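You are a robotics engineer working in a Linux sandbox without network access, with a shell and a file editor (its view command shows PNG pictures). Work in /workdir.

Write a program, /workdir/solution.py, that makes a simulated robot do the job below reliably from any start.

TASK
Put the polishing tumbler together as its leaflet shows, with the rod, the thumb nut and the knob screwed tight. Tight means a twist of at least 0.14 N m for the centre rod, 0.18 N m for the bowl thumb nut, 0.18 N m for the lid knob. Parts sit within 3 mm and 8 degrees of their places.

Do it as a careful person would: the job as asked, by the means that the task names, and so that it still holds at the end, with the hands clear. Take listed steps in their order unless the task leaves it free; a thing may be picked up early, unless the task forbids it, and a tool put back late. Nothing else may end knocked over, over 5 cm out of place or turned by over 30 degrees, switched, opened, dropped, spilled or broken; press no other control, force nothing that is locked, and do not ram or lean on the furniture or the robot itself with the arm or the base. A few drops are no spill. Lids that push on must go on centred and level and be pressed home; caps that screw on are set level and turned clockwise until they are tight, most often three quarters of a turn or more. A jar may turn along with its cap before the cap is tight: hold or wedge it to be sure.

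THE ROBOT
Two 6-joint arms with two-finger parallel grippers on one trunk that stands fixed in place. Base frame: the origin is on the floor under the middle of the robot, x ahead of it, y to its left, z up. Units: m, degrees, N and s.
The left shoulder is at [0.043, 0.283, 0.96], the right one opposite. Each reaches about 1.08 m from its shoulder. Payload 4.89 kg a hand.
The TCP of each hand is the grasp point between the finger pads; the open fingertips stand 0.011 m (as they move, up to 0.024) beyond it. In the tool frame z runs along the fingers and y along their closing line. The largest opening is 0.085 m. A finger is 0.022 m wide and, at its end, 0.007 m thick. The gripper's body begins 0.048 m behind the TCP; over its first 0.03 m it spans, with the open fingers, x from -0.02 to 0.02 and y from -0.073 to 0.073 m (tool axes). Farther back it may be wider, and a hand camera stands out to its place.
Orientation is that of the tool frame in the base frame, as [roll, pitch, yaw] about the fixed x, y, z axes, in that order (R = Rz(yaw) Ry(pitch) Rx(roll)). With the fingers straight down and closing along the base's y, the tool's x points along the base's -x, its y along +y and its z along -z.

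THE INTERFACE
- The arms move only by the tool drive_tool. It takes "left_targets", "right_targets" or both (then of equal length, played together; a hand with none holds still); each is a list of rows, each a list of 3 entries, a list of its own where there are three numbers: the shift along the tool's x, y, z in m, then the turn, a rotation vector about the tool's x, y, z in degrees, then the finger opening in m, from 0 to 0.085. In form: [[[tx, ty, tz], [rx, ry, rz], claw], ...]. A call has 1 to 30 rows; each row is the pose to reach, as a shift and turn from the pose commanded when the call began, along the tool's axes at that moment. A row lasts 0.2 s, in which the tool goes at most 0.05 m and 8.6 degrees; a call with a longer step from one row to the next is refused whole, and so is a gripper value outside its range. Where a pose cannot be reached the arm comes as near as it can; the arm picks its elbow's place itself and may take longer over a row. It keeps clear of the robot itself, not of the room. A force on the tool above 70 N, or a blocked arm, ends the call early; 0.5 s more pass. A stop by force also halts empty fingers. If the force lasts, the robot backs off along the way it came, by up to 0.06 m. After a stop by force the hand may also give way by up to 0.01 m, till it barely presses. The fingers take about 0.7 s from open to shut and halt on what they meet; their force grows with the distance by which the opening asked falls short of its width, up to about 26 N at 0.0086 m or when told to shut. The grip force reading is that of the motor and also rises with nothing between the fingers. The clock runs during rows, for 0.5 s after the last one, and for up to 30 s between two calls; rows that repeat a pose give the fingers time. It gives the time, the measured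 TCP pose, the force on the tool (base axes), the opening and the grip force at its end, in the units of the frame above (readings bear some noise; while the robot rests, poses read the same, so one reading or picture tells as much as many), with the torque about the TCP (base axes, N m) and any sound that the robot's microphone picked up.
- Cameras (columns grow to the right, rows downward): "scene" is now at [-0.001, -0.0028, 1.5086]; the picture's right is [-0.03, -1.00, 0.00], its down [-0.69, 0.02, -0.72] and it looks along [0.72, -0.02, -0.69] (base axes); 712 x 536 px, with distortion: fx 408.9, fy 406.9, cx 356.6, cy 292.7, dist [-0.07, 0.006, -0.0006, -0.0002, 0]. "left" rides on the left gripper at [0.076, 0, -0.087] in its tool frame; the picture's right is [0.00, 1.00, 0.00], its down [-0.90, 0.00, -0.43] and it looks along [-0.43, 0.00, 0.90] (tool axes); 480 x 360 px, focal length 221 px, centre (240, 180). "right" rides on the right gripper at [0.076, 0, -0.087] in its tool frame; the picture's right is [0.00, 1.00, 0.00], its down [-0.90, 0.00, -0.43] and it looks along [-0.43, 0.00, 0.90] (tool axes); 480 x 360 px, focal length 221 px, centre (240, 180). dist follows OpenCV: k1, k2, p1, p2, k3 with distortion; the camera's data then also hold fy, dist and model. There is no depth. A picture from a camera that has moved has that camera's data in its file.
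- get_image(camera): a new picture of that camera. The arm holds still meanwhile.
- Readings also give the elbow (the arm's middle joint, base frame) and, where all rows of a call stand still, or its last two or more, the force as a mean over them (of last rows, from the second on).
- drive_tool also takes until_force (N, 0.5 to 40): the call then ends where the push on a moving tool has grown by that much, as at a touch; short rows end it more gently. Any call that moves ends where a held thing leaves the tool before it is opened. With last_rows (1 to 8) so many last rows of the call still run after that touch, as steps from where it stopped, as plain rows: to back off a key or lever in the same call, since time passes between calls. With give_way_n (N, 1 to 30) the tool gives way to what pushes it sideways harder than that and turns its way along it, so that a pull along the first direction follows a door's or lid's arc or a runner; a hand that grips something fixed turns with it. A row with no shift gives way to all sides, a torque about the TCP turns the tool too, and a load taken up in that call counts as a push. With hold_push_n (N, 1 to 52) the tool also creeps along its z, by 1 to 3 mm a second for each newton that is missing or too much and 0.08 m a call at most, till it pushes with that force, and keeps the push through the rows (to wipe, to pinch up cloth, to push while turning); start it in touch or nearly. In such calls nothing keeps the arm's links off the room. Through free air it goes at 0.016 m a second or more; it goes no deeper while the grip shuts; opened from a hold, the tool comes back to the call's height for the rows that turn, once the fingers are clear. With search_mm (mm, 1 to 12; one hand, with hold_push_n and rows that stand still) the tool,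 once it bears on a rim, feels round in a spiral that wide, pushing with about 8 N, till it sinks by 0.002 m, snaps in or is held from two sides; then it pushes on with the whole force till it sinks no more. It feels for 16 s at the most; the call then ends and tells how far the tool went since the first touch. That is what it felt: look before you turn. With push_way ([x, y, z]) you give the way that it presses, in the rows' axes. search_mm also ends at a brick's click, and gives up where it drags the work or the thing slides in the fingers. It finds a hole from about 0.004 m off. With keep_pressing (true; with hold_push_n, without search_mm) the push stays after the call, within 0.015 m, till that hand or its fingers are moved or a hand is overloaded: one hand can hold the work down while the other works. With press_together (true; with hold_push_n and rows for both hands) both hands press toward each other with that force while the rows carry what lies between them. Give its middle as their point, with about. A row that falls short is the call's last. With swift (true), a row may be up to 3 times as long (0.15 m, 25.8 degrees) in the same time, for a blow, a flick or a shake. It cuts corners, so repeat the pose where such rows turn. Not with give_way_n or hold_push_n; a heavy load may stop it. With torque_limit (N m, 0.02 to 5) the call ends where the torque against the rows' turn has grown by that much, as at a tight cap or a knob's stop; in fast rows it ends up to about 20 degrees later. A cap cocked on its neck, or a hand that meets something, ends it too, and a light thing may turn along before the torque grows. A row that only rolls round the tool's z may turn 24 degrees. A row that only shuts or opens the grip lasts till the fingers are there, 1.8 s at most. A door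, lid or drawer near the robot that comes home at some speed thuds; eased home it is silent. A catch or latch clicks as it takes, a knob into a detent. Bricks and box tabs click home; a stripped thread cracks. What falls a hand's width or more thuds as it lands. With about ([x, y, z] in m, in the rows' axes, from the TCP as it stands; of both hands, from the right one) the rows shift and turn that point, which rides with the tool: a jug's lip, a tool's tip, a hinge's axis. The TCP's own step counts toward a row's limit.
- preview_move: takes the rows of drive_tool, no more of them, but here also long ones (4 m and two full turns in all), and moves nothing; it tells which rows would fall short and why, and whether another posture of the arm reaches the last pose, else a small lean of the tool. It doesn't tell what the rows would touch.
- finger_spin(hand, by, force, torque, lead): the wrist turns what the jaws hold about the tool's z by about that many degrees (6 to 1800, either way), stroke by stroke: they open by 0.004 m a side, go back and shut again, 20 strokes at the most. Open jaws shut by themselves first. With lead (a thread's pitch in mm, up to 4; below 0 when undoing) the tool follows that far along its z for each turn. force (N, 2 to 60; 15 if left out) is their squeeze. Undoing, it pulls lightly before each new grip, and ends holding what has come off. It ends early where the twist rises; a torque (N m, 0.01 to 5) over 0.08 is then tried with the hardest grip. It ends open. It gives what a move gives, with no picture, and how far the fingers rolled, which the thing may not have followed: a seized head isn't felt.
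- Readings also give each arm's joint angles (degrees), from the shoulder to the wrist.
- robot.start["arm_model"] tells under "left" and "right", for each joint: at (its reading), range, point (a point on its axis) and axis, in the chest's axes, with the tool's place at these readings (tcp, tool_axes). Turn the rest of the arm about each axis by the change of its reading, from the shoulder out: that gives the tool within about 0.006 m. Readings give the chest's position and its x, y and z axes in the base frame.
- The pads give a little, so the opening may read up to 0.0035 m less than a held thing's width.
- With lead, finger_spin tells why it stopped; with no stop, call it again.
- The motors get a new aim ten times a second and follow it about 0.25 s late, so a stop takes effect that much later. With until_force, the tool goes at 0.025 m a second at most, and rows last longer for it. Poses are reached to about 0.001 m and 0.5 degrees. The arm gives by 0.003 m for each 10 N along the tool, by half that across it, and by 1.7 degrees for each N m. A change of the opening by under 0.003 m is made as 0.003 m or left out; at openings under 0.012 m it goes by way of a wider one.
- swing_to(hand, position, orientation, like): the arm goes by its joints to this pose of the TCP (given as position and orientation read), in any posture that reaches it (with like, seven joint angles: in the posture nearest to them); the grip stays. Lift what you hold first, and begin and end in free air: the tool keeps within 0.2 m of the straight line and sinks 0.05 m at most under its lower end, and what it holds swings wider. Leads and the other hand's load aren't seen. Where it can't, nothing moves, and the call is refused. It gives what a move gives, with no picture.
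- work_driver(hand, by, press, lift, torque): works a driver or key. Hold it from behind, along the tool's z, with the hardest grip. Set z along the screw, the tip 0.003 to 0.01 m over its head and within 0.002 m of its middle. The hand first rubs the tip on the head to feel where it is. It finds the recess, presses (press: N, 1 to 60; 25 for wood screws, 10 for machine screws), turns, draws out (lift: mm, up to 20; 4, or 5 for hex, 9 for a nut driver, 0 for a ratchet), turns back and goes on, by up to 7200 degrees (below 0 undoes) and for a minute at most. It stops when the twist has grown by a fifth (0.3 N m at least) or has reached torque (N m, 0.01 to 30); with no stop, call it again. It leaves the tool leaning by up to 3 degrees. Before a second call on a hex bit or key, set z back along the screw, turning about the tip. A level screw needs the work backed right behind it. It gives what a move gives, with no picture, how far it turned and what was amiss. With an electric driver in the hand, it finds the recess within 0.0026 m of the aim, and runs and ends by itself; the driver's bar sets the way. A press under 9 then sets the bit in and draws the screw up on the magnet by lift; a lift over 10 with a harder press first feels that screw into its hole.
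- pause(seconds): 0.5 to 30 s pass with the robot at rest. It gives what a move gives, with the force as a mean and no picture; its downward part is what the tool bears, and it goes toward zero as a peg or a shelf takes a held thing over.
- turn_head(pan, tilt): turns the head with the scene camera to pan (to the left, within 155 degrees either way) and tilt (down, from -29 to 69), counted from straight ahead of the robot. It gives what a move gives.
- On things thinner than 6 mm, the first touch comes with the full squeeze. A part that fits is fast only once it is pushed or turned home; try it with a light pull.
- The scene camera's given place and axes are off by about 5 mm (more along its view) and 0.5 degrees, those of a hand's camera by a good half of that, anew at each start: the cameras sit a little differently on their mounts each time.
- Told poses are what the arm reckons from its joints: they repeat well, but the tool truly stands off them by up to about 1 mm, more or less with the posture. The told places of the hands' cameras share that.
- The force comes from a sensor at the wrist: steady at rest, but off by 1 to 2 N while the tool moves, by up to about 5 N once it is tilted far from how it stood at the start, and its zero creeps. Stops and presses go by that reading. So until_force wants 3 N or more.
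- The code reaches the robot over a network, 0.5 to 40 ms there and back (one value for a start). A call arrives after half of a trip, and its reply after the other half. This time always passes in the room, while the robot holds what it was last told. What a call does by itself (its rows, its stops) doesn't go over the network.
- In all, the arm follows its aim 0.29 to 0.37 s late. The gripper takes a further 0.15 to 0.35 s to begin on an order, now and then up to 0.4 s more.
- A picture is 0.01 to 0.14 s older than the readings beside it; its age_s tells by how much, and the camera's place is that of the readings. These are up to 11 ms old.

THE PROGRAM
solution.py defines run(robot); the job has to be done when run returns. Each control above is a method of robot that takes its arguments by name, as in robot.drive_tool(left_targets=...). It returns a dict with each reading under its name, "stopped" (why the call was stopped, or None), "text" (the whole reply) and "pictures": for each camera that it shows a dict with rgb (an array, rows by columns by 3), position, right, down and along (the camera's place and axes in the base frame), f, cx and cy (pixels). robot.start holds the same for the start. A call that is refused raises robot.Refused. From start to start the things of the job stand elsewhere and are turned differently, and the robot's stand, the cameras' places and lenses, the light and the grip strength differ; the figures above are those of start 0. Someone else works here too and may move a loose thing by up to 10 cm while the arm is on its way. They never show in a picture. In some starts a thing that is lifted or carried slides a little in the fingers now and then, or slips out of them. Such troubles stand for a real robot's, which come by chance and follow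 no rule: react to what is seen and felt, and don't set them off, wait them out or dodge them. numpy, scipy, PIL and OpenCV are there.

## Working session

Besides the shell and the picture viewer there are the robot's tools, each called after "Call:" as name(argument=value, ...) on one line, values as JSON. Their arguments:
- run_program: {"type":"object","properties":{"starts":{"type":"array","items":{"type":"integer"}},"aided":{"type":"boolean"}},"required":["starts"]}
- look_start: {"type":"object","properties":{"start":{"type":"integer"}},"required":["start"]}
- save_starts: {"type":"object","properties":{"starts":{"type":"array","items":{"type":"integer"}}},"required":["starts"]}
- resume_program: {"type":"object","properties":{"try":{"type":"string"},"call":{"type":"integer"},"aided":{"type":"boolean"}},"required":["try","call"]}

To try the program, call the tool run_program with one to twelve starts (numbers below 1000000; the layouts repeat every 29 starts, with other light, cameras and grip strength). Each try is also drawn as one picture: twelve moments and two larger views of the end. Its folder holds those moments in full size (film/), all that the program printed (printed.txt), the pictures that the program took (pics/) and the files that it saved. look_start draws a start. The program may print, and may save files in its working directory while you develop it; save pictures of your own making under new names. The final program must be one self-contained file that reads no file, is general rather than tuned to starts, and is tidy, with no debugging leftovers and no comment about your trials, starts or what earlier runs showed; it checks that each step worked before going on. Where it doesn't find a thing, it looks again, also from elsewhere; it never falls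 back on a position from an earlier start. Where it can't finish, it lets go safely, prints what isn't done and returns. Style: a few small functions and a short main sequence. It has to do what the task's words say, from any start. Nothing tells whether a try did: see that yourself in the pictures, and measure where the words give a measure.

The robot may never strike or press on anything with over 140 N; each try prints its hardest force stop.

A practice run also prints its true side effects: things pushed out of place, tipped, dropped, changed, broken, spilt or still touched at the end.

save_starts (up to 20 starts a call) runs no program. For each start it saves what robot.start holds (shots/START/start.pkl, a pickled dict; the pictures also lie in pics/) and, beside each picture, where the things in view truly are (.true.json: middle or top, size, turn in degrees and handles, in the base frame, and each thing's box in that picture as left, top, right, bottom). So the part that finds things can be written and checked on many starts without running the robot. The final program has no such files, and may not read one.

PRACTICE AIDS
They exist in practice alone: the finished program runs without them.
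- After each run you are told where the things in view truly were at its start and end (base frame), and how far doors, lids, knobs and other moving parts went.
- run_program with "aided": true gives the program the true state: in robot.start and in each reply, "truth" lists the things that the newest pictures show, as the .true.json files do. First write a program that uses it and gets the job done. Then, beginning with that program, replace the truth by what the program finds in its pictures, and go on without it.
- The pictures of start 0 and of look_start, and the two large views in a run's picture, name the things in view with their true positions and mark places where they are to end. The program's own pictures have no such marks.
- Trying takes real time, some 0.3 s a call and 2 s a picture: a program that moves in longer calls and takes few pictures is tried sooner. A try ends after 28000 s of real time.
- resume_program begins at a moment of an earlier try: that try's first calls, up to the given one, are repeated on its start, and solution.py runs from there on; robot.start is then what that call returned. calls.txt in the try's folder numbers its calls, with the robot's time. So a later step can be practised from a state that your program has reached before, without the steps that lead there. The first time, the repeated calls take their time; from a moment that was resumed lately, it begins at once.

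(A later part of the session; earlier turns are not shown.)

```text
                                                                                                                                                                                                                                                                                                                                                                                                                                                                                                                                                                                                                                                                                                                                                                                                                                                                                                                                                                                                                                                                                                                                                                                                                                                                                                                                                                                                                                                                                                                                                                                                                                                                                                                                                                                                                                                                                                                                                                                                                                                                                
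SUM t=1134 real=1257 T0:fingers missed h T0:tumbler not wherx13

start 33: the program ran to its end; ended at 2563 s after 1058 calls; force stops 0; side effects: none; picture: runs/020_start33/film.png
truly, at the start (base frame, m): tumbler base middle [0.595, -0.492, 0.771], turned -146.0 degrees; coil spring middle [0.625, -0.295, 0.763], turned -86.0 degrees; coil spring middle [0.655, -0.361, 0.763], turned 164.0 degrees; coil spring middle [0.681, -0.335, 0.763], turned 70.0 degrees; coil spring middle [0.798, -0.443, 0.763], turned -133.0 degrees; motor plate middle [0.887, -0.355, 0.792], turned -133.0 degrees; rubber cushion middle [0.763, -0.239, 0.762], turned -133.0 degrees; tumbler bowl middle [0.514, -0.706, 0.783], turned -133.0 degrees; tumbler lid middle [0.382, -0.584, 0.76], turned -133.0 degrees; lid washer middle [0.254, -0.663, 0.758], turned -133.0 degrees; centre rod middle [0.565, -0.884, 0.753], turned 147.0 degrees; bowl thumb nut middle [0.405, -0.802, 0.755], turned 133.0 degrees; lid knob middle [0.324, -0.767, 0.757], turned -55.0 degrees; bowl board middle [0.414, -0.681, 0.754], turned -133.0 degrees
truly, at the end (base frame, m): tumbler base middle [0.595, -0.493, 0.771], turned -146.0 degrees; coil spring middle [0.584, -0.544, 0.805], turned -112.0 degrees; coil spring middle [0.646, -0.503, 0.805], turned 83.0 degrees; coil spring middle [0.544, -0.482, 0.805], turned 28.0 degrees; coil spring middle [0.606, -0.441, 0.805], turned -132.0 degrees; motor plate middle [0.595, -0.493, 0.814], turned 124.0 degrees; rubber cushion middle [0.594, -0.493, 0.827], turned -160.0 degrees; tumbler bowl middle [0.595, -0.492, 0.864], turned -113.0 degrees; tumbler lid middle [0.595, -0.493, 0.905], turned -114.0 degrees; lid washer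 middle [0.236, -0.634, 0.75], turned -157.0 degrees; centre rod middle [0.595, -0.493, 0.892], turned 127.0 degrees; lid knob middle [0.324, -0.767, 0.757], turned -55.0 degrees; bowl board middle [0.414, -0.681, 0.754], turned -133.0 degrees
sher
washer: no hand gets at the washer
Stopped: the washer could not be fitted. Not done: washer, knob
                                                                                                                                                                                                                                                                                                                                                                                                                                                                                                                                                                                                                                                                                                                                                                                                                                                                                                                                                                                                                                                                                                                                                                                                                                                                                                                                                                                                                                                                                                                                                                                                                                                                                                                                                                                                                                                                                                                                                                                                                                                                                
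SUM t=2563 real=3400 s-0 T1:held thing left  s0 s-0 T3:fingers missed s0 T4:DROP T4:did not go home p0 c0 T6:DROP T6:held thing left  r-1 T7:DROP b-0 n-0 T9:DROP l-0 T10:DROP T10:no hand gets at T10:not where T10:no hand gets at T10:not seen T10:no hand gets at T10:not seen T10:no hand gets at T10:not where T10:no hand gets at T10:not seen T10:no hand gets at T10:not seen T10:no hand gets at

start 34: the program ran to its end; ended at 2130 s after 834 calls; force stops 0; side effects: tumbler knob on the floor; picture: runs/020_start34/film.png
truly, at the start (base frame, m): tumbler base middle [0.844, -0.027, 0.771], turned -99.0 degrees; coil spring middle [0.853, 0.082, 0.748], turned 1.0 degrees; coil spring middle [0.675, 0.143, 0.763], turned -111.0 degrees; coil spring middle [0.889, 0.091, 0.755], turned -95.0 degrees; coil spring middle [0.798, 0.112, 0.763], turned 24.0 degrees; motor plate middle [0.915, 0.27, 0.792], turned -90.0 degrees; rubber cushion middle [0.745, 0.27, 0.762], turned -90.0 degrees; tumbler bowl middle [0.925, -0.23, 0.783], turned -90.0 degrees; tumbler lid middle [0.745, -0.23, 0.76], turned -90.0 degrees; lid washer middle [0.705, -0.375, 0.758], turned -90.0 degrees; centre rod middle [1.019, -0.408, 0.76], turned -22.0 degrees; bowl thumb nut middle [0.921, -0.394, 0.755], turned 63.0 degrees; lid knob middle [0.772, -0.427, 0.753], turned -111.0 degrees; spring board middle [0.83, 0.23, 0.752], turned -90.0 degrees; bowl board middle [0.835, -0.28, 0.754], turned -90.0 degrees
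truly, at the end (base frame, m): tumbler base middle [0.844, -0.027, 0.771], turned -99.0 degrees; coil spring middle [0.887, 0.003, 0.805], turned -105.0 degrees; motor plate middle [0.844, -0.028, 0.814], turned -99.0 degrees; tumbler bowl middle [0.843, -0.028, 0.864], turned -70.0 degrees; tumbler lid middle [0.844, -0.028, 0.905], turned -68.0 degrees; lid washer middle [0.843, -0.028, 0.92], turned 94.0 degrees; lid knob middle [0.398, -0.576, 0.017], turned 1.0 degrees
 ] tilt 0 hd 0 turn 35.8 sc 0.00
[2069 #815] TROUBLE the knob is not to be seen
knob: the knob is not to be seen
[2112 #833]   survey base at [844.3 -28.    0. ] tilt 0 hd 0 turn 35.8 sc 0.00
[2112 #833] TROUBLE the knob is not to be seen
knob: the knob is not to be seen
Stopped: the knob could not be fitted. Not done: knob
                                                                                                                                                                                                                                                                                                                                                                                                                                                                                                                                                                                                                                                                                                                                                                                                                                                                                                                                                                                                                                                                                                                                                                                                                                                                                                                                                                                                                                                                                                                                                                                                                                                       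                                                                                                                                                                                                                                                                                                                                                                                                                         
SUM t=2130 real=2908 s1x2 T2:DROP s1x2 p1 c1 r0 b1 T8:DROP n0 T9:DROP l0 T10:DROP w0 T11:DROP T11:not seenx5 T11:not where was T11:not seen T11:not where was T11:not seenx5

start 37: the program ran to its end; ended at 1793 s after 600 calls; force stops 0; side effects: none; picture: runs/020_start37/film.png
truly, at the start (base frame, m): tumbler base middle [0.852, -0.088, 0.771], turned -81.0 degrees; coil spring middle [0.706, 0.047, 0.748], turned 4.0 degrees; coil spring middle [0.76, 0.042, 0.755], turned -34.0 degrees; coil spring middle [0.803, 0.135, 0.763], turned 124.0 degrees; coil spring middle [0.846, 0.059, 0.748], turned -170.0 degrees; motor plate middle [0.871, 0.255, 0.792], turned -84.0 degrees; rubber cushion middle [0.702, 0.238, 0.762], turned -84.0 degrees; tumbler bowl middle [0.875, -0.28, 0.783], turned -90.0 degrees; tumbler lid middle [0.695, -0.28, 0.76], turned -90.0 degrees; lid washer middle [0.655, -0.425, 0.758], turned -90.0 degrees; centre rod middle [1.01, -0.421, 0.752], turned 27.0 degrees; bowl thumb nut middle [0.714, -0.384, 0.755], turned 91.0 degrees; lid knob middle [0.763, -0.43, 0.757], turned 66.0 degrees; bowl board middle [0.785, -0.33, 0.754], turned -90.0 degrees; spring board middle [0.791, 0.207, 0.752], turned -84.0 degrees
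truly, at the end (base frame, m): tumbler base middle [0.853, -0.088, 0.771], turned -81.0 degrees; coil spring middle [0.81, -0.057, 0.805], turned 5.0 degrees; motor plate middle [0.853, -0.088, 0.814], turned -81.0 degrees; tumbler bowl middle [0.852, -0.088, 0.864], turned -83.0 degrees; tumbler lid middle [0.853, -0.088, 0.905], turned -78.0 degrees; lid washer middle [0.853, -0.088, 0.92], turned -56.0 degrees; centre rod middle [0.853, -0.088, 0.892], turned -52.0 degrees; lid knob middle [0.853, -0.088, 0.932], turned -34.0 degrees
    r drive_tool ['until_force'] [853.2 -88.6 226.3] F [-0.3, -0.5, 1.9] w 16.4 stopped in row 13 (right hand): touch
[1788 #597]       r drive_tool ['until_force'] [853.2 -88.6 226.3] F [0.3, -0.7, 2.4] w 16.4 stopped in row 4 (right hand): touch
[1788 #597]   FELT knob 0.2
[1788 #598]   seat knob at [853.  -88.4 183. ] tilt 0 hd 0 turn -35.5 sc 0.00 | ERR [ 0.  -0.4  0.5] tilt 0 turn 11
                                                                                                                                                                                                                                                                                                                                                                                                                                                                                                                                                                                                                                                                                                                                                                                                                                                                                                                                                                                                                                                                                                                                                                                                                                                                                                                                                                                                                                                                                                                     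                                                                                                                                                                                                                                                                                                                                                                                                                                                                                                                                                           
SUM t=1793 real=2711 s0x3 T3:fingers missed s-0 T4:DROP p0 c1 r-0 b0 T8:DROP n0 l0 T10:DROP w0 T11:DROP k0

start 9: the program ran to its end; ended at 1617 s after 577 calls; force stops 0; side effects: none; picture: runs/020_start9/film.png
truly, at the start (base frame, m): tumbler base middle [0.743, -0.041, 0.771], turned -89.0 degrees; coil spring middle [0.804, 0.172, 0.763], turned 19.0 degrees; coil spring middle [0.736, 0.138, 0.763], turned -72.0 degrees; coil spring middle [0.796, 0.123, 0.763], turned 51.0 degrees; coil spring middle [0.843, 0.092, 0.755], turned -76.0 degrees; motor plate middle [0.88, 0.284, 0.792], turned -90.0 degrees; rubber cushion middle [0.71, 0.283, 0.762], turned -90.0 degrees; tumbler bowl middle [0.878, -0.244, 0.783], turned -93.0 degrees; tumbler lid middle [0.698, -0.236, 0.76], turned -93.0 degrees; lid washer middle [0.651, -0.379, 0.758], turned -93.0 degrees; centre rod middle [0.966, -0.409, 0.752], turned -131.0 degrees; bowl thumb nut middle [0.874, -0.411, 0.755], turned 38.0 degrees; lid knob middle [0.769, -0.361, 0.757], turned 156.0 degrees; spring board middle [0.795, 0.243, 0.752], turned -90.0 degrees; bowl board middle [0.786, -0.29, 0.754], turned -93.0 degrees
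truly, at the end (base frame, m): tumbler base middle [0.743, -0.041, 0.771], turned -89.0 degrees; coil spring middle [0.707, -0.079, 0.805], turned 61.0 degrees; motor plate middle [0.743, -0.041, 0.814], turned -88.0 degrees; tumbler bowl middle [0.743, -0.041, 0.864], turned -78.0 degrees; tumbler lid middle [0.742, -0.041, 0.905], turned -75.0 degrees; lid washer middle [0.743, -0.042, 0.92], turned 69.0 degrees; lid knob middle [0.743, -0.041, 0.932], turned 61.0 degrees
for
[1611 #573]       r drive_tool ['until_force'] [742.9 -41.  226.2] F [0.1, 1.3, 0.5] w 16.4 stopped in row 12 (right hand): touch
[1612 #574]       r drive_tool ['until_force'] [742.9 -41.  226.2] F [0.4, 1.5, 0.3] w 16.4 stopped in row 4 (right hand): touch
[1612 #574]   FELT knob 0.1
[1612 #575]   seat knob at [742.9 -41.3 183. ] tilt 0 hd 0 turn -44.0 sc 0.00 | ERR [-0.1 -0.3  0.5] tilt 0 turn 16
                                                                                                                                                                                                                                                                                                                                                                                                                                                                                                                                                                                                                                                                                                                                                                                                                                                                                                                                                                                                                                                                                                                                                                                                                                                                                                                                                                                                                                                                                                                                                                      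                                                                                                                                                                                                                                                                                                                                                                                                                                                                                                          
SUM t=1617 real=2557 s1 s0 s1 T3:DROP s0 p0 c0 r-0 b0 n0 T9:DROP l0 T10:DROP w0 T11:DROP k0

start 39: the program ran to its end; ended at 1347 s after 605 calls; force stops 0; side effects: none; picture: runs/020_start39/film.png
truly, at the start (base frame, m): tumbler base middle [0.777, -0.017, 0.771], turned -87.0 degrees; coil spring middle [0.798, 0.107, 0.763], turned 97.0 degrees; coil spring middle [0.775, 0.174, 0.763], turned 149.0 degrees; coil spring middle [0.757, 0.078, 0.748], turned -4.0 degrees; coil spring middle [0.86, 0.145, 0.763], turned -90.0 degrees; motor plate middle [0.865, 0.27, 0.792], turned -90.0 degrees; rubber cushion middle [0.695, 0.27, 0.762], turned -90.0 degrees; tumbler bowl middle [0.875, -0.23, 0.783], turned -90.0 degrees; tumbler lid middle [0.659, -0.232, 0.76], turned 35.0 degrees; lid washer middle [0.655, -0.375, 0.758], turned -90.0 degrees; centre rod middle [0.928, -0.373, 0.76], turned -83.0 degrees; bowl thumb nut middle [0.839, -0.363, 0.755], turned 30.0 degrees; lid knob middle [0.748, -0.411, 0.757], turned 121.0 degrees; spring board middle [0.78, 0.23, 0.752], turned -90.0 degrees; bowl board middle [0.785, -0.28, 0.754], turned -90.0 degrees
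truly, at the end (base frame, m): tumbler base middle [0.777, -0.017, 0.771], turned -87.0 degrees; coil spring middle [0.817, -0.051, 0.805], turned 85.0 degrees; coil spring middle [0.812, 0.023, 0.805], turned 162.0 degrees; coil spring middle [0.737, 0.018, 0.805], turned -47.0 degrees; coil spring middle [0.872, -0.027, 0.748], turned 3.0 degrees; motor plate middle [0.865, 0.27, 0.792], turned -90.0 degrees; rubber cushion middle [0.695, 0.27, 0.762], turned -90.0 degrees; tumbler bowl middle [0.875, -0.23, 0.783], turned -90.0 degrees; tumbler lid middle [0.659, -0.232, 0.76], turned 35.0 degrees; lid washer middle [0.655, -0.375, 0.758], turned -90.0 degrees; centre rod middle [0.928, -0.373, 0.76], turned -83.0 degrees; bowl thumb nut middle [0.839, -0.363, 0.755], turned 30.0 degrees; lid knob middle [0.748, -0.411, 0.757], turned 121.0 degrees

[1328 #604] TROUBLE the spring is not to be seen
spring: the spring is not to be seen
Stopped: the spring could not be fitted. Not done: spring, motor plate, cushion, centre rod, bowl, thumb nut, lid, washer, knob
                                                                                                                                                                                                                                                                                                                                                                                                                                                                                                                                                                                                                                                                                                                                                                                                                                                                                                                                                                                                                                                                                                                                                                                                                                                                                                                                                                     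                                                                                                                                                                                                                                                                                                                                                                                                                                                                                                                                                                                                                                                                                                           
SUM t=1347 real=1520 T0:DROP s1x2 s0 T3:no hand gets at T3:not where was T3:no hand gets at T3:not where was T3:no hand gets at T3:not where was T3:no hand gets at T3:not where was T3:no hand gets at T3:not where was T3:no hand gets at T3:not where was T3:no hand gets at T3:not seen

start 40: the program ran to its end; ended at 1829 s after 680 calls; force stops 0; side effects: none; picture: runs/020_start40/film.png
truly, at the start (base frame, m): tumbler base middle [0.801, -0.031, 0.771], turned -99.0 degrees; coil spring middle [0.852, 0.166, 0.763], turned 94.0 degrees; coil spring middle [0.693, 0.101, 0.763], turned 165.0 degrees; coil spring middle [0.835, 0.368, 0.755], turned -75.0 degrees; coil spring middle [0.77, 0.073, 0.748], turned -1.0 degrees; motor plate middle [0.922, 0.258, 0.792], turned -91.0 degrees; rubber cushion middle [0.752, 0.261, 0.762], turned -91.0 degrees; tumbler bowl middle [0.925, -0.23, 0.783], turned -90.0 degrees; tumbler lid middle [0.745, -0.23, 0.76], turned -90.0 degrees; lid washer middle [0.705, -0.375, 0.758], turned -90.0 degrees; centre rod middle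 [1.004, -0.4, 0.752], turned 171.0 degrees; bowl thumb nut middle [0.836, -0.393, 0.755], turned -66.0 degrees; lid knob middle [0.772, -0.356, 0.757], turned -146.0 degrees; spring board middle [0.837, 0.22, 0.752], turned -91.0 degrees; bowl board middle [0.835, -0.28, 0.754], turned -90.0 degrees
truly, at the end (base frame, m): tumbler base middle [0.801, -0.031, 0.771], turned -99.0 degrees; coil spring middle [0.77, 0.011, 0.805], turned 92.0 degrees; coil spring middle [0.758, -0.062, 0.805], turned 131.0 degrees; coil spring middle [0.843, 0.0, 0.805], turned -118.0 degrees; motor plate middle [0.801, -0.031, 0.814], turned -98.0 degrees; tumbler bowl middle [0.8, -0.031, 0.864], turned -70.0 degrees; tumbler lid middle [0.8, -0.031, 0.905], turned -69.0 degrees; lid knob middle [0.801, -0.031, 0.932], turned 89.0 degrees
until_force'] [799.9 -31.8 225. ] F [0.4, 0.7, 1.2] w 17.3 stopped in row 13 (right hand): touch
[1825 #677]       r drive_tool ['until_force'] [799.9 -31.3 225. ] F [0.4, 0.4, 1.8] w 17.3 stopped in row 4 (right hand): touch
[1825 #677]   FELT knob -1.1
[1825 #678]   seat knob at [800.2 -31.4 183. ] tilt 0 hd 0 turn 36.5 sc 0.00 | ERR [-0.8 -0.4  0.5] tilt 0 turn 44
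                                                                                                                                                                                                                                                                                                                                                                                                                                                                                                                                                                                                                                                                                                                                                                                                                                                                                                                                                                                                                                                                                                                                                                                                                                                                                                                                                                                                                                                                                                                                                                                                                                                                                                                                                                                                                                                                                                                                                                                                                                                                                
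SUM t=1830 real=2673 s0 s-0x3 T4:DROP p-0 T5:DROP c0 T6:DROP r-2 b-1 T8:DROP n-1 T9:DROP l-1 w-1 T11:fingers missed T11:DROP k-1

start 41: the program ran to its end; ended at 2372 s after 996 calls; force stops 0; side effects: none; picture: runs/020_start41/film.png
truly, at the start (base frame, m): tumbler base middle [0.802, -0.085, 0.771], turned -84.0 degrees; coil spring middle [0.764, 0.089, 0.763], turned -93.0 degrees; coil spring middle [0.804, 0.087, 0.763], turned -117.0 degrees; coil spring middle [0.681, 0.054, 0.748], turned 4.0 degrees; coil spring middle [0.856, 0.123, 0.763], turned -89.0 degrees; motor plate middle [0.858, 0.248, 0.792], turned -89.0 degrees; rubber cushion middle [0.688, 0.244, 0.762], turned -89.0 degrees; tumbler bowl middle [0.875, -0.28, 0.783], turned -90.0 degrees; tumbler lid middle [0.653, -0.313, 0.76], turned 173.0 degrees; lid washer middle [0.655, -0.425, 0.758], turned -90.0 degrees; centre rod middle [1.065, -0.369, 0.752], turned 27.0 degrees; bowl thumb nut middle [0.841, -0.459, 0.755], turned 59.0 degrees; lid knob middle [0.74, -0.46, 0.757], turned -108.0 degrees; spring board middle [0.774, 0.206, 0.752], turned -89.0 degrees; bowl board middle [0.785, -0.33, 0.754], turned -90.0 degrees
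truly, at the end (base frame, m): tumbler base middle [0.802, -0.085, 0.771], turned -84.0 degrees; coil spring middle [0.761, -0.053, 0.805], turned -105.0 degrees; coil spring middle [0.77, -0.127, 0.805], turned -105.0 degrees; motor plate middle [0.802, -0.085, 0.814], turned -82.0 degrees; tumbler bowl middle [0.802, -0.086, 0.864], turned -69.0 degrees; tumbler lid middle [0.802, -0.086, 0.906], turned -171.0 degrees; lid washer middle [0.627, -0.406, 0.75], turned 174.0 degrees; lid knob middle [0.74, -0.46, 0.757], turned -108.0 degrees
64 #992]       r drive_tool ['until_force'] [ 627.  -406.8   32.2] F [0.1, 0.1, 1.0] w 22.3 stopped in row 3 (right hand): touch
[2365 #993]       r drive_tool ['until_force'] [ 627.  -406.7   32.2] F [0.3, -0.2, 1.1] w 22.3 stopped in row 3 (right hand): touch
                                                                                                                                                                                                                                                                                                                                                                                                                                                                                                                                                                                                                                                                                                                                                                                                                                                                                                                                                                                                                                                                                                                                                                                                                                                                                                                                                                                                                                                                                                                                                                                                                                                  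                                                                                                                                                                                                                                                                                                                                                                                                                              
SUM t=2372 real=3013 s0x4 p0 T5:DROP c0 T6:held thing left  r-1 b0 n0 T9:DROP l1 T10:DROP T10:fingers missedx3 T10:fingers met somex2 T10:fingers missed T10:fingers met some T10:fingers missedx3 T10:fingers met somex2 T10:fingers missed

start 42: the program ran to its end; ended at 1598 s after 697 calls; force stops 0; side effects: none; picture: runs/020_start42/film.png
truly, at the start (base frame, m): tumbler base middle [0.887, -0.07, 0.771], turned -79.0 degrees; coil spring middle [0.699, 0.082, 0.763], turned -6.0 degrees; coil spring middle [0.925, 0.03, 0.748], turned 4.0 degrees; coil spring middle [0.755, 0.075, 0.763], turned -4.0 degrees; coil spring middle [0.857, 0.063, 0.763], turned 14.0 degrees; motor plate middle [0.915, 0.22, 0.792], turned -90.0 degrees; rubber cushion middle [0.745, 0.22, 0.762], turned -90.0 degrees; tumbler bowl middle [0.911, -0.302, 0.783], turned -85.0 degrees; tumbler lid middle [0.732, -0.318, 0.76], turned -85.0 degrees; lid washer middle [0.705, -0.466, 0.758], turned -85.0 degrees; centre rod middle [1.077, -0.425, 0.749], turned -109.0 degrees; bowl thumb nut middle [0.867, -0.419, 0.755], turned -61.0 degrees; lid knob middle [0.814, -0.456, 0.757], turned 5.0 degrees; bowl board middle [0.826, -0.36, 0.754], turned -85.0 degrees; spring board middle [0.83, 0.18, 0.752], turned -90.0 degrees
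truly, at the end (base frame, m): tumbler base middle [0.87, -0.073, 0.771], turned -77.0 degrees; coil spring middle [0.842, -0.117, 0.805], turned -57.0 degrees; motor plate middle [0.871, -0.076, 0.814], turned 119.0 degrees; rubber cushion middle [0.871, -0.077, 0.827], turned 178.0 degrees; tumbler bowl middle [0.911, -0.302, 0.783], turned -85.0 degrees; tumbler lid middle [0.732, -0.318, 0.76], turned -85.0 degrees; lid washer middle [0.705, -0.466, 0.758], turned -85.0 degrees; centre rod middle [1.255, -0.428, 0.753], turned 0.0 degrees; bowl thumb nut middle [0.867, -0.419, 0.755], turned -61.0 degrees; lid knob middle [0.814, -0.456, 0.757], turned 5.0 degrees
ate at [870.  -75.7  30. ] tilt 0 hd 0 turn -31.5 sc 0.00 | ERR [-1.   0.3  0.5] tilt 0 turn 74 mount [-0.5 -0.3  2.  -1.1  1.5  0.1]
[1589 #696] TROUBLE the centre rod is not where it was
centre rod: the centre rod is not where it was
Stopped: the centre rod could not be fitted. Not done: centre rod, bowl, thumb nut, lid, washer, knob
                                                                                                                                                                                                                                                                                                                                                                                                                                                                                                                                                                                                                                                                                                                                                                                                                                                                                                                                                                                                                                                                                                                                                                                                                                                                                                                                                                                                                                     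                                                                                                                                                                                                                                                                                                                                                                                                                                                                                                                                                                                                                                           
SUM t=1598 real=1913 s-0x2 s0 s-1 T4:DROP p0 T5:DROP c0 T6:DROP T6:not where wasx4 T6:tumbler not seen T6:not where wasx2 T6:tumbler not seen T6:not where wasx5

start 43: the program ran to its end; ended at 1657 s after 582 calls; force stops 0; side effects: none; picture: runs/020_start43/film.png
truly, at the start (base frame, m): tumbler base middle [0.818, -0.033, 0.771], turned -89.0 degrees; coil spring middle [0.905, 0.093, 0.755], turned 137.0 degrees; coil spring middle [0.814, 0.118, 0.763], turned 111.0 degrees; coil spring middle [0.866, 0.155, 0.763], turned -87.0 degrees; coil spring middle [0.664, 0.136, 0.748], turned 90.0 degrees; motor plate middle [0.925, 0.283, 0.792], turned -87.0 degrees; rubber cushion middle [0.755, 0.275, 0.762], turned -87.0 degrees; tumbler bowl middle [0.926, -0.238, 0.783], turned -91.0 degrees; tumbler lid middle [0.746, -0.235, 0.76], turned -91.0 degrees; lid washer middle [0.703, -0.379, 0.758], turned -91.0 degrees; centre rod middle [0.973, -0.411, 0.76], turned -50.0 degrees; bowl thumb nut middle [0.885, -0.347, 0.755], turned 19.0 degrees; lid knob middle [0.767, -0.385, 0.757], turned 107.0 degrees; spring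 board middle [0.842, 0.239, 0.752], turned -87.0 degrees; bowl board middle [0.835, -0.286, 0.754], turned -91.0 degrees
truly, at the end (base frame, m): tumbler base middle [0.818, -0.033, 0.771], turned -89.0 degrees; coil spring middle [0.781, 0.004, 0.805], turned -85.0 degrees; coil spring middle [0.781, -0.07, 0.805], turned 7.0 degrees; motor plate middle [0.818, -0.033, 0.814], turned -89.0 degrees; tumbler bowl middle [0.818, -0.034, 0.864], turned -74.0 degrees; tumbler lid middle [0.818, -0.034, 0.905], turned -76.0 degrees; lid washer middle [0.817, -0.033, 0.92], turned -50.0 degrees; lid knob middle [0.818, -0.033, 0.932], turned 14.0 degrees
    r drive_tool ['until_force'] [818.  -33.2 225.7] F [0.4, -0.7, 2.7] w 16.4 stopped in row 12 (right hand): touch
[1652 #579]       r drive_tool ['until_force'] [817.9 -33.2 225.7] F [0.5, -0.7, 3.0] w 16.4 stopped in row 4 (right hand): touch
[1652 #579]   FELT knob -0.4
[1652 #580]   seat knob at [817.9 -33.8 183. ] tilt 0 hd 0 turn -44.0 sc 0.00 | ERR [-0.1 -0.8  0.5] tilt 0 turn 59
                                                                                                                                                                                                                                                                                                                                                                                                                                                                                                                                                                                                                                                                                                                                                                                                                                                                                                                                                                                                                                                                                                                                                                                                                                                                                                                                                                                            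                                                                                                                                                                                                                                                                                                                                                                                                                                                                                                                                                                                                                                                                                    
SUM t=1657 real=2568 s-1 T1:fingers missed s-0x3 p-0 c-0 r-1 b-0 T8:DROP n-0 l-1 T10:DROP w-1 T11:DROP k-0
```

```bash
cd /workdir && wc -l dev/main.py dev/debug.py && sed -n 1,420p dev/main.py
```

```text
 1121 dev/main.py
   83 dev/debug.py
 1204 total
"""Put the polishing tumbler together in the order of its leaflet.

The parts are found with the hand cameras, set down by touch, and checked by feeling their height.
Lengths are in metres and angles in degrees; the parts' own sizes are in millimetres.
"""
from dataclasses import dataclass, replace
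from itertools import product

import cv2
import numpy as np
from numpy.linalg import norm
from scipy.ndimage import binary_fill_holes, distance_transform_edt, gaussian_filter1d
from scipy.spatial.distance import cdist
from scipy.spatial.transform import Rotation

MM = 0.001
UP = np.array([0.0, 0.0, 1.0])
TABLE_TOP, TABLE_DEPTH, TABLE_WIDTH = 0.74, 0.77, 1.07
BOARD = 8 * MM
CELL = 2.5 * MM
WIDE_OPEN = 0.085
ATTEMPTS = 14


class Trouble(Exception):
    """A step did not go as it should, and is to be tried again."""


class GiveUp(Exception):
    """A step cannot be finished."""


# ---------------------------------------------------------------- geometry

def unit(v):
    return v / np.maximum(norm(v, axis=-1, keepdims=True), 1e-9)


def rot(vector):
    return Rotation.from_rotvec(vector, degrees=True).as_matrix()


def rz(angle):
    return rot([0, 0, angle])


def heading(v):
    return np.degrees(np.arctan2(v[1], v[0]))


def tilt(axis):
    return heading([axis[2], norm(axis[:2])])


def lean(axis):
    """Rotation vector that takes the vertical to this axis."""
    return rz(heading(axis))[:, 1] * tilt(axis)


def line(start, end, step):
    """Evenly spaced points after the start, up to the end."""
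    return np.linspace(start, end, int(norm(end - start) / step) + 2)[1:]


def circle(count):
    angles = np.arange(count) * 2 * np.pi / count
    return np.c_[np.cos(angles), np.sin(angles), np.zeros(count)]


def rings(sizes):
    """Points on circles round the z axis, each given by its radius and height in mm."""
    return np.vstack([radius * circle(48) + height * UP for radius, height in sizes]) * MM


def down(yaw, pitch=0):
    """Tool axes: fingers down, camera toward the yaw, fingertips swung that way by the pitch."""
    return rz(yaw) @ rot([0, 180 - pitch, 0])


def fingertips(opening):
    """How far the fingertips stand beyond the TCP."""
    return 0.0242 - 0.0133 * ((opening - 0.012) / 0.073) ** 2


def tcp_for(point, axes, opening, lowest):
    """TCP that aims the fingers at a point, with their lowest corner at the given height."""
    beyond = (point[2] - lowest - 0.011 * abs(axes[2, 0])) / -axes[2, 2]
    return point + axes[:, 2] * (beyond - fingertips(opening))


def clearance(tcp, axes, opening, points):
    """Distance in mm from the points to a hand's fingers, body and camera, and from that camera to the boards."""
    tip, gap = fingertips(opening) / MM, opening / 2 / MM
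    low, high = np.transpose([[(-11, gap - 7, tip - 20), (11, gap + 9, tip)],
                              [(-11, gap - 7, tip - 38), (11, gap + 15, tip - 20)],
                              [(-18, gap, -48), (18, gap + 35, tip - 38)],
                              [(-20, 12, -95), (20, 70, -48)],
                              [(40, 0, -125), (98, 30, -76)]], (1, 0, 2))
    local = (points[norm(points - tcp, axis=1) < 0.22] - tcp) @ axes / MM
    local[:, 1] = abs(local[:, 1])
    camera = (tcp[2] - TABLE_TOP) / MM + axes[2] @ (76, 0, -87) - 30 * abs(axes[2, 1]) - 28
    boxes = norm(local[:, None] - np.clip(local[:, None], low, high), axis=2)
    barrel = np.hypot(*np.maximum([norm(local[:, :2], axis=1) - 41, local[:, 2] + 78], 0))
    return np.c_[boxes, barrel].min(initial=min(camera, 30))


# ---------------------------------------------------------------- the parts

@dataclass(frozen=True, eq=False)
class Kind:
    """A kind of part. Heights count from its foot, but those of the foot itself from the table."""
    name: str
    colour: str
    shape: list          # convex pieces of its outline, each a list of circles
    rims: list           # sharp circles inside the outline
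    level: float         # height of its bulk
    height: float
    width: float = 0     # between the fingers
    grip: float = 0      # height of the fingertips
    face: float = 0      # top of the gripped section
    seat: float = 0      # height of the foot in the finished tumbler
    above: float = 0     # how far over its seat it is let go
    aside: float = 0     # distance of the grip from its axis
    torque: float = 0    # N m at which it counts as tight


BASE = Kind('base', 'white', [[(76.7, 0), (77.9, 12), (74.3, 30), (69.2, 50)]], [(27.7, 50.4)], 40, 62)
SPRING = Kind('spring', 'steel', [[(7.7, 1), (7.7, 29)]], [], 15, 30,
              width=17, grip=14, face=30, seat=50)
PLATE = Kind('motor plate', 'black', [[(66, 50), (66, 55)], [(22, 0), (22, 50)], [(16, 55), (16, 77)]], [], 55, 89,
             width=32, grip=58, face=77, seat=30)
CUSHION = Kind('cushion', 'red', [[(46, 0), (46, 4)]], [(17.3, 4), (17.3, 0)], 2, 4,
               width=30, grip=-2, face=4, seat=85, above=30, aside=31)
ROD = Kind('centre rod', 'steel', [[(12.3, 0), (12.3, 27)], [(3.4, 27), (2.4, 89)]], [], 13, 89,
           width=25, grip=18, face=27, seat=107, above=8, torque=0.14)
BOWL = Kind('bowl', 'yellow', [[(51, 0), (72, 25), (75.3, 70)]], [(4.4, 52)], 65, 70,
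            width=44, grip=40, face=52, seat=89)
NUT = Kind('thumb nut', 'yellow', [[(13.6, 5), (13.6, 13.5)], [(9, 0), (9, 4)]], [(4.1, 14), (4.1, 0), (9, 0)], 10, 14,
           width=27.6, grip=3, face=14, seat=141, above=7, torque=0.18)
LID = Kind('lid', 'smoke', [[(77, 7), (77, 9.3)]], [(3.4, 25)], 10, 25,
           width=39, grip=12, face=25, seat=153)
WASHER = Kind('washer', 'red', [[(13, 0.5), (13, 5)]], [], 2.5, 5,
              width=26, grip=0, face=5, seat=178)
KNOB = Kind('knob', 'black', [[(16.8, 5), (16.8, 15), (13.7, 19)], [(11, 0), (11, 4)]],
            [(13.7, 19), (11, 0), (4, 0)], 12, 19, width=33.6, grip=4, face=19, seat=183, above=3, torque=0.18)
LEAFLET = [SPRING] * 4 + [PLATE, CUSHION, ROD, BOWL, NUT, LID, WASHER, KNOB]
LARGE = [BOWL, PLATE, BASE, LID, CUSHION]
SMALL = [WASHER, NUT, KNOB, ROD, SPRING]
REVERSIBLE = [SPRING, CUSHION, WASHER]
POSTS = 52 * MM * circle(4)
PITCH = 1.25


@dataclass(eq=False)
class Part:
    kind: Kind
    foot: np.ndarray
    axis: np.ndarray
    turn: float = 0      # of the base's posts or the plate's pins
    score: float = 0     # how well it fits the pictures
    felt: bool = False   # whether it is known by touch, as standing too high on its seat

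    @property
    def axes(self):
        return rot(lean(self.axis)) @ rz(self.turn)

    @property
    def middle(self):
        return self.at(self.kind.level)

    @property
    def bottom(self):
        return self.points()[:, 2].min()

    @property
    def upright(self):
        return tilt(self.axis) < 1

    def at(self, height):
        return self.foot + self.axis * height * MM

    def place(self, points):
        return self.foot + points @ self.axes.T

    def points(self):
        kind = self.kind
        hub = [(kind.width / 2, kind.face), (3, kind.height), (3, 0.65 * kind.height)]
        return self.place(rings(sum(kind.shape, hub)))

    def pointing(self, axis):
        """The part turned about its middle."""
        return replace(self, foot=self.middle - axis * self.kind.level * MM, axis=axis)


# ---------------------------------------------------------------- seeing

def sample(image, pixels):
    return cv2.remap(image, pixels.astype(np.float32), None, cv2.INTER_LINEAR)


def project(picture, points, error=(0,) * 6):
    """Pixels of points; error is the shift (mm) and turn (0.1 degree) of the camera on its mount."""
    axes = np.transpose([picture['right'], picture['down'], picture['along']])
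    local = ((points - picture['position']) @ axes - np.multiply(error[:3], MM)) @ rot(np.divide(error[3:], 10))
    flat = local[..., :2] / np.maximum(local[..., 2:], 0.01)
    spread = np.minimum((flat ** 2).sum(axis=-1, keepdims=True), 3)
    k1, k2 = picture.get('dist', (0, 0))[:2]
    focal = picture['f'], picture.get('fy', picture['f'])
    return flat * (1 + k1 * spread + k2 * spread ** 2) * focal + (picture['cx'] - 0.5, picture['cy'] - 0.5)


def chroma(rgb, blur):
    """Logarithms of red and blue over green, and of green."""
    logs = np.log(cv2.GaussianBlur(rgb.astype(np.float32), (0, 0), blur) + 4)
    return logs[..., ::2] - logs[..., 1:2], logs[..., 1]


def table_tint(rgb):
    """The green of the table as this camera shows it."""
    hues, tint = chroma(rgb, 1.4)[0], (0, -0.2)
    for spread in (0.1, 0.08, 0.06, 0.04):
        tint = np.median(hues[norm(hues - tint, axis=2) < spread], axis=0)
    return tint


def colour_maps(rgb, tint):
    """For each colour a picture that is 1 where it shows and -1 where it doesn't."""
    hues, light = chroma(rgb, 0.7)
    red, blue = np.moveaxis(hues - tint, 2, 0)
    grey = 0.64 * red + 0.77 * blue     # zero on both the table and the wooden boards
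    ground = abs(grey) < 0.04
    grey -= np.median(grey[ground])
    glare = (light - 5.42) / 0.05
    light = light - np.median((light - 1.2 * red)[ground])
    neutral = np.minimum((grey - 0.065) / 0.04, (0.3 - abs(red - 0.15)) / 0.05)
    warm = np.minimum((grey - 0.04) / 0.03, (red - blue) / 0.04)
    tests = {'red': [(red - 0.6) / 0.2],
             'yellow': [(-0.17 - grey) / 0.1],
             'steel': [cv2.morphologyEx(neutral, cv2.MORPH_CLOSE, np.ones((3, 3)))],
             'black': [neutral, (-0.1 - light) / 0.2],
             'smoke': [(grey - 0.045) / 0.03, (blue - red + 0.02) / 0.04, (light + 0.2) / 0.1, -glare],
             'white': [np.maximum(warm, glare), (blue + 0.08) / 0.05, (light + 0.1) / 0.2],
             'green': [(0.06 - abs(grey)) / 0.03, (0.08 - abs(red + 0.01)) / 0.03, -glare],
             'wood': [(0.09 - abs(grey + 0.03)) / 0.03, (0.17 - abs(blue + 0.27)) / 0.03, (red - 0.06) / 0.03]}
    return {name: np.clip(np.min(test, axis=0), -1, 1).astype(np.float32) for name, test in tests.items()}


class View:
    """A picture from a hand's camera, taken with the fingers wide open."""

    def __init__(self, picture, arm):
        self.picture, self.arm = picture, arm
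        self.rgb = cv2.GaussianBlur(picture['rgb'].astype(np.float32), (0, 0), 0.7)
        self.maps = colour_maps(picture['rgb'], arm.tint)
        self.clear = np.ones(self.rgb.shape[:2], np.float32)
        self.clear[208:, :172] = self.clear[208:, 308:] = self.clear[320:] = 0

    def project(self, points):
        return project(self.picture, points, self.arm.mount)

    def hide(self, part):
        """Leave out the pixels of a part that is already accounted for."""
        for piece in part.kind.shape:
            hull = cv2.convexHull(self.project(part.place(rings(piece))).round().astype(np.int32))
            cv2.fillConvexPoly(self.clear, hull, 0)
            cv2.polylines(self.clear, [hull], True, 0, 7)


def top_view(views, colour, grid):
    """How strongly the views agree on a colour at the points of a grid."""
    total, weights = 0, 0.05
    for view in views:
        pixels = view.project(grid)
        weight = sample(view.clear, pixels) * (0.3 / norm(grid - view.picture['position'], axis=-1)) ** 4
        total, weights = total + weight * sample(view.maps[colour], pixels), weights + weight
    return (total / weights).astype(np.float32)


def best_match(kind, axes, height, views, grid, allowed):
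    """The place on the grid, and the one of the axes, where the part's plan fits its colour best."""
    seen = top_view(views, kind.colour, grid + height * UP)
    cells = np.transpose([grid[0, 1] - grid[0, 0], grid[1, 0] - grid[0, 0]]) / CELL ** 2
    pieces, matches = kind.shape if kind is ROD else kind.shape[:1], []
    for axis in axes:
        part = Part(kind, -axis * kind.level * MM, axis)
        pattern = 0
        for piece in pieces:
            hull = cv2.convexHull((part.place(rings(piece)) @ cells + 40).round().astype(np.int32))
            inside = cv2.fillConvexPoly(np.zeros((81, 81), np.float32), hull, 1)
            around = cv2.dilate(inside, np.ones((9, 9))) - cv2.dilate(inside, np.ones((3, 3)))
            for radius, _ in kind.rims if kind in (BASE, CUSHION) else ():
                cv2.circle(inside, (40, 40), int(radius * MM / CELL), -1, -1)
            pattern += inside / abs(inside).sum() - around / around.sum()
        score = cv2.filter2D(seen, -1, pattern) * allowed / (2 * len(pieces))
        foot = part.foot + grid.reshape(-1, 3)[score.argmax()] + height * UP
        matches.append(replace(part, foot=foot, score=score.max()))
    return max(matches, key=lambda match: match.score)


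def border(part, view, piece):
    """Points of a convex piece, in the part's frame, that lie on its border in a view; their pixels and normals."""
    pixels = view.project(part.place(piece))
    hull = cv2.convexHull(pixels.astype(np.float32), returnPoints=False)[:, 0]
    hull = np.r_[hull, hull[0]]
    sides = np.diff(pixels[hull], axis=0)
    way = np.r_[0, (norm(sides, axis=1) + 2).cumsum()]
    stops = np.linspace(0, way[-1], int(min(way[-1] / 4, 100)), endpoint=False)
    points = [np.interp(stops, way, column) for column in np.c_[piece, pixels][hull].T]
    return np.c_[np.transpose(points), unit(sides[np.searchsorted(way, stops, 'right') - 1, ::-1] * (1, -1))]


def outline(part, view, with_rims):
    """The same for the outline of a whole part."""
    kind = part.kind
    pieces = [rings(piece) for piece in kind.shape]
    if kind is ROD:     # the lower half of its socket mirrors the ground
        pieces[0] = pieces[0][part.place(pieces[0])[:, 2] > part.middle[2] - 2 * MM]
    borders, shown = [border(part, view, piece) for piece in pieces], []
    for own in borders:
        for other in [other for other in borders if other is not own]:
            own = own[((own[:, None, 3:5] - other[:, 3:5]) * other[:, 5:]).sum(axis=2).max(axis=1) > 1]
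        shown.append(own)
    from_above = (view.picture['position'] - part.middle) @ part.axis > 0
    for radius, height in kind.rims:
        if with_rims and from_above == (height > 0):
            own = border(part, view, rings([(radius, height)]))
            shown.append(own[(cdist(own[:, 3:5], np.vstack(shown)[:, 3:5]) > 3).all(axis=1)])
    return np.hsplit(np.vstack(shown), [3, 5])


def edges(part, view, reach):
    """Match the outline to the picture within reach pixels: by colour from afar, then by contrast."""
    sharp = reach < 5 and part.kind.colour != 'steel'
    points, pixels, normals = outline(part, view, sharp)
    steps = np.arange(-reach, reach + 0.1, 0.25)
    lines = pixels[:, None] + steps[:, None] * normals[:, None]
    clear = sample(view.clear, lines) > 0.99
    if sharp:
        strength = norm(gaussian_filter1d(sample(view.rgb, lines), 2, 1, order=1, mode='nearest'), axis=2) - 0.6
    else:
        strength = (sample(view.maps[part.kind.colour], lines) * clear).cumsum(axis=1)
    best = np.arange(len(lines)), strength.argmax(axis=1)
    visible = clear[:, len(steps) // 2]
    found = visible & np.roll(clear, -4, axis=1)[best] & (strength[best] > 0) & (abs(steps[best[1]]) <= reach - 1)
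    return view, points[found], normals[found], lines[best][found], visible.sum()


def fit(part, views, freedoms, far=(), calibrate=False):
    """Move a part along the first of x, y, z and two tilts till its outline lies on the views' edges."""
    def posed(x):
        if calibrate:
            views[0].arm.mount = x[5:]
        return replace(part, foot=part.foot + x[:3] * MM).pointing(part.axes @ rot([*x[3:5] * 4, 0]) @ UP)

    def misfit(x):
        moved = posed(x)
        return np.concatenate([((view.project(moved.place(points)) - pixels) * normals).sum(axis=1)
                               for view, points, normals, pixels, _ in matches])

    x, free = np.zeros(11), np.eye(11)[np.r_[np.arange(5) < freedoms, [calibrate] * 6]]
    prior = np.diag(free @ ([0.01, 0.01, 0.2, 2, 2] + [0.1] * 6))
    for reach in (*far, 12, 9, 7, 6, 5, 5, 4, 3.5, 3, 3, 2.5, 2.5):
        matches = [edges(posed(x), view, reach) for view in views]
        off = misfit(x)
        slopes = np.array([misfit(x + 0.1 * step) - off for step in free]) / 0.1
        weighted = slopes / (1 + (4 * off / reach) ** 2)
        x = x - np.linalg.solve(weighted @ slopes.T + prior, weighted @ off + prior @ free @ x) @ free
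    return replace(posed(x), score=np.exp(-misfit(x) ** 2 / 2).sum() / max(sum(m[-1] for m in matches), 60))


def find(kind, views, grid, allowed, height=None):
    """The best-fitting pose of a part that stands or, if it is a long one, lies."""
    fits = [fit(best_match(kind, [UP], height or max(kind.level + 6, 17) * MM, views, grid, allowed), views, 3)]
    if kind in (SPRING, ROD):
        fits.append(fit(best_match(kind, circle(60), height or 15 * MM, views, grid, allowed), views, 5))
    return max(fits, key=lambda part: part.score)


def any_way_up(part, views):
    """The part as it was found, unless it fits clearly better leaning, on its side or upside down."""
    axes = np.r_[[UP, -UP], *(unit(circle(8) + rise * UP) for rise in (1.6, 0.5, -0.5, -1.6))]
    far = (40, 30, 20) if part.kind in LARGE else (16,)
    other = max((fit(part.pointing(axis), views, 5, far) for axis in axes), key=lambda other: other.score)
    margin = 0.2 if part.kind is SPRING else 0.06
    return other if other.score > part.score + margin and other.axis @ part.axis < 0.995 else part


def settle(part):
    """Take a part that is seen about level, or about on the table or a board, as being just so."""
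    if part.kind in REVERSIBLE and part.axis[2] < 0:
        part = part.pointing(-part.axis)
    if tilt(part.axis) < 5:
        part = part.pointing(UP)
    if part.kind in (SPRING, ROD) and abs(part.axis[2]) * part.kind.height < 7:
        part = part.pointing(unit(part.axis * (1, 1, 0)))
    bias = 2.5 * MM * (part.kind is SPRING)     # its underside mirrors the ground
    gap = min((part.bottom - bias - TABLE_TOP - floor for floor in (0, BOARD)), key=abs)
    return replace(part, foot=part.foot - (bias + gap * (gap < 3 * MM)) * UP)


def post_turn(part, views):
    """The turn of the base's four posts, or of the four dots over the plate's pins."""
    marks = rings([(5, 55)] if part.kind is PLATE else [(5, 50), (5, 55), (5, 60), (3.3, 62)])
    turns = np.arange(0, 90, 0.25)
    points = np.array([part.foot + (POSTS[:, None] + marks).reshape(-1, 3) @ rz(turn).T for turn in turns])
    contrast = 0
    for view in views:
        slope = np.hypot(*np.gradient(view.rgb.mean(axis=2))) * view.clear
        contrast += np.sqrt(sample(slope, view.project(points))).sum(axis=1)
    return turns[gaussian_filter1d(contrast, 2, mode='wrap').argmax()]


class Table:
    """The table top; a wall runs along its right edge."""

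    def __init__(self, picture):
        hues, light = chroma(picture['rgb'], 1.4)
        green = norm(hues - table_tint(picture['rgb']), axis=2) < 0.08
        green = np.float32(green & (abs(light - np.median(light[green])) < 0.55))
        self.locate(lambda grid: sample(green, project(picture, grid)), np.arange(-80, 81))
```

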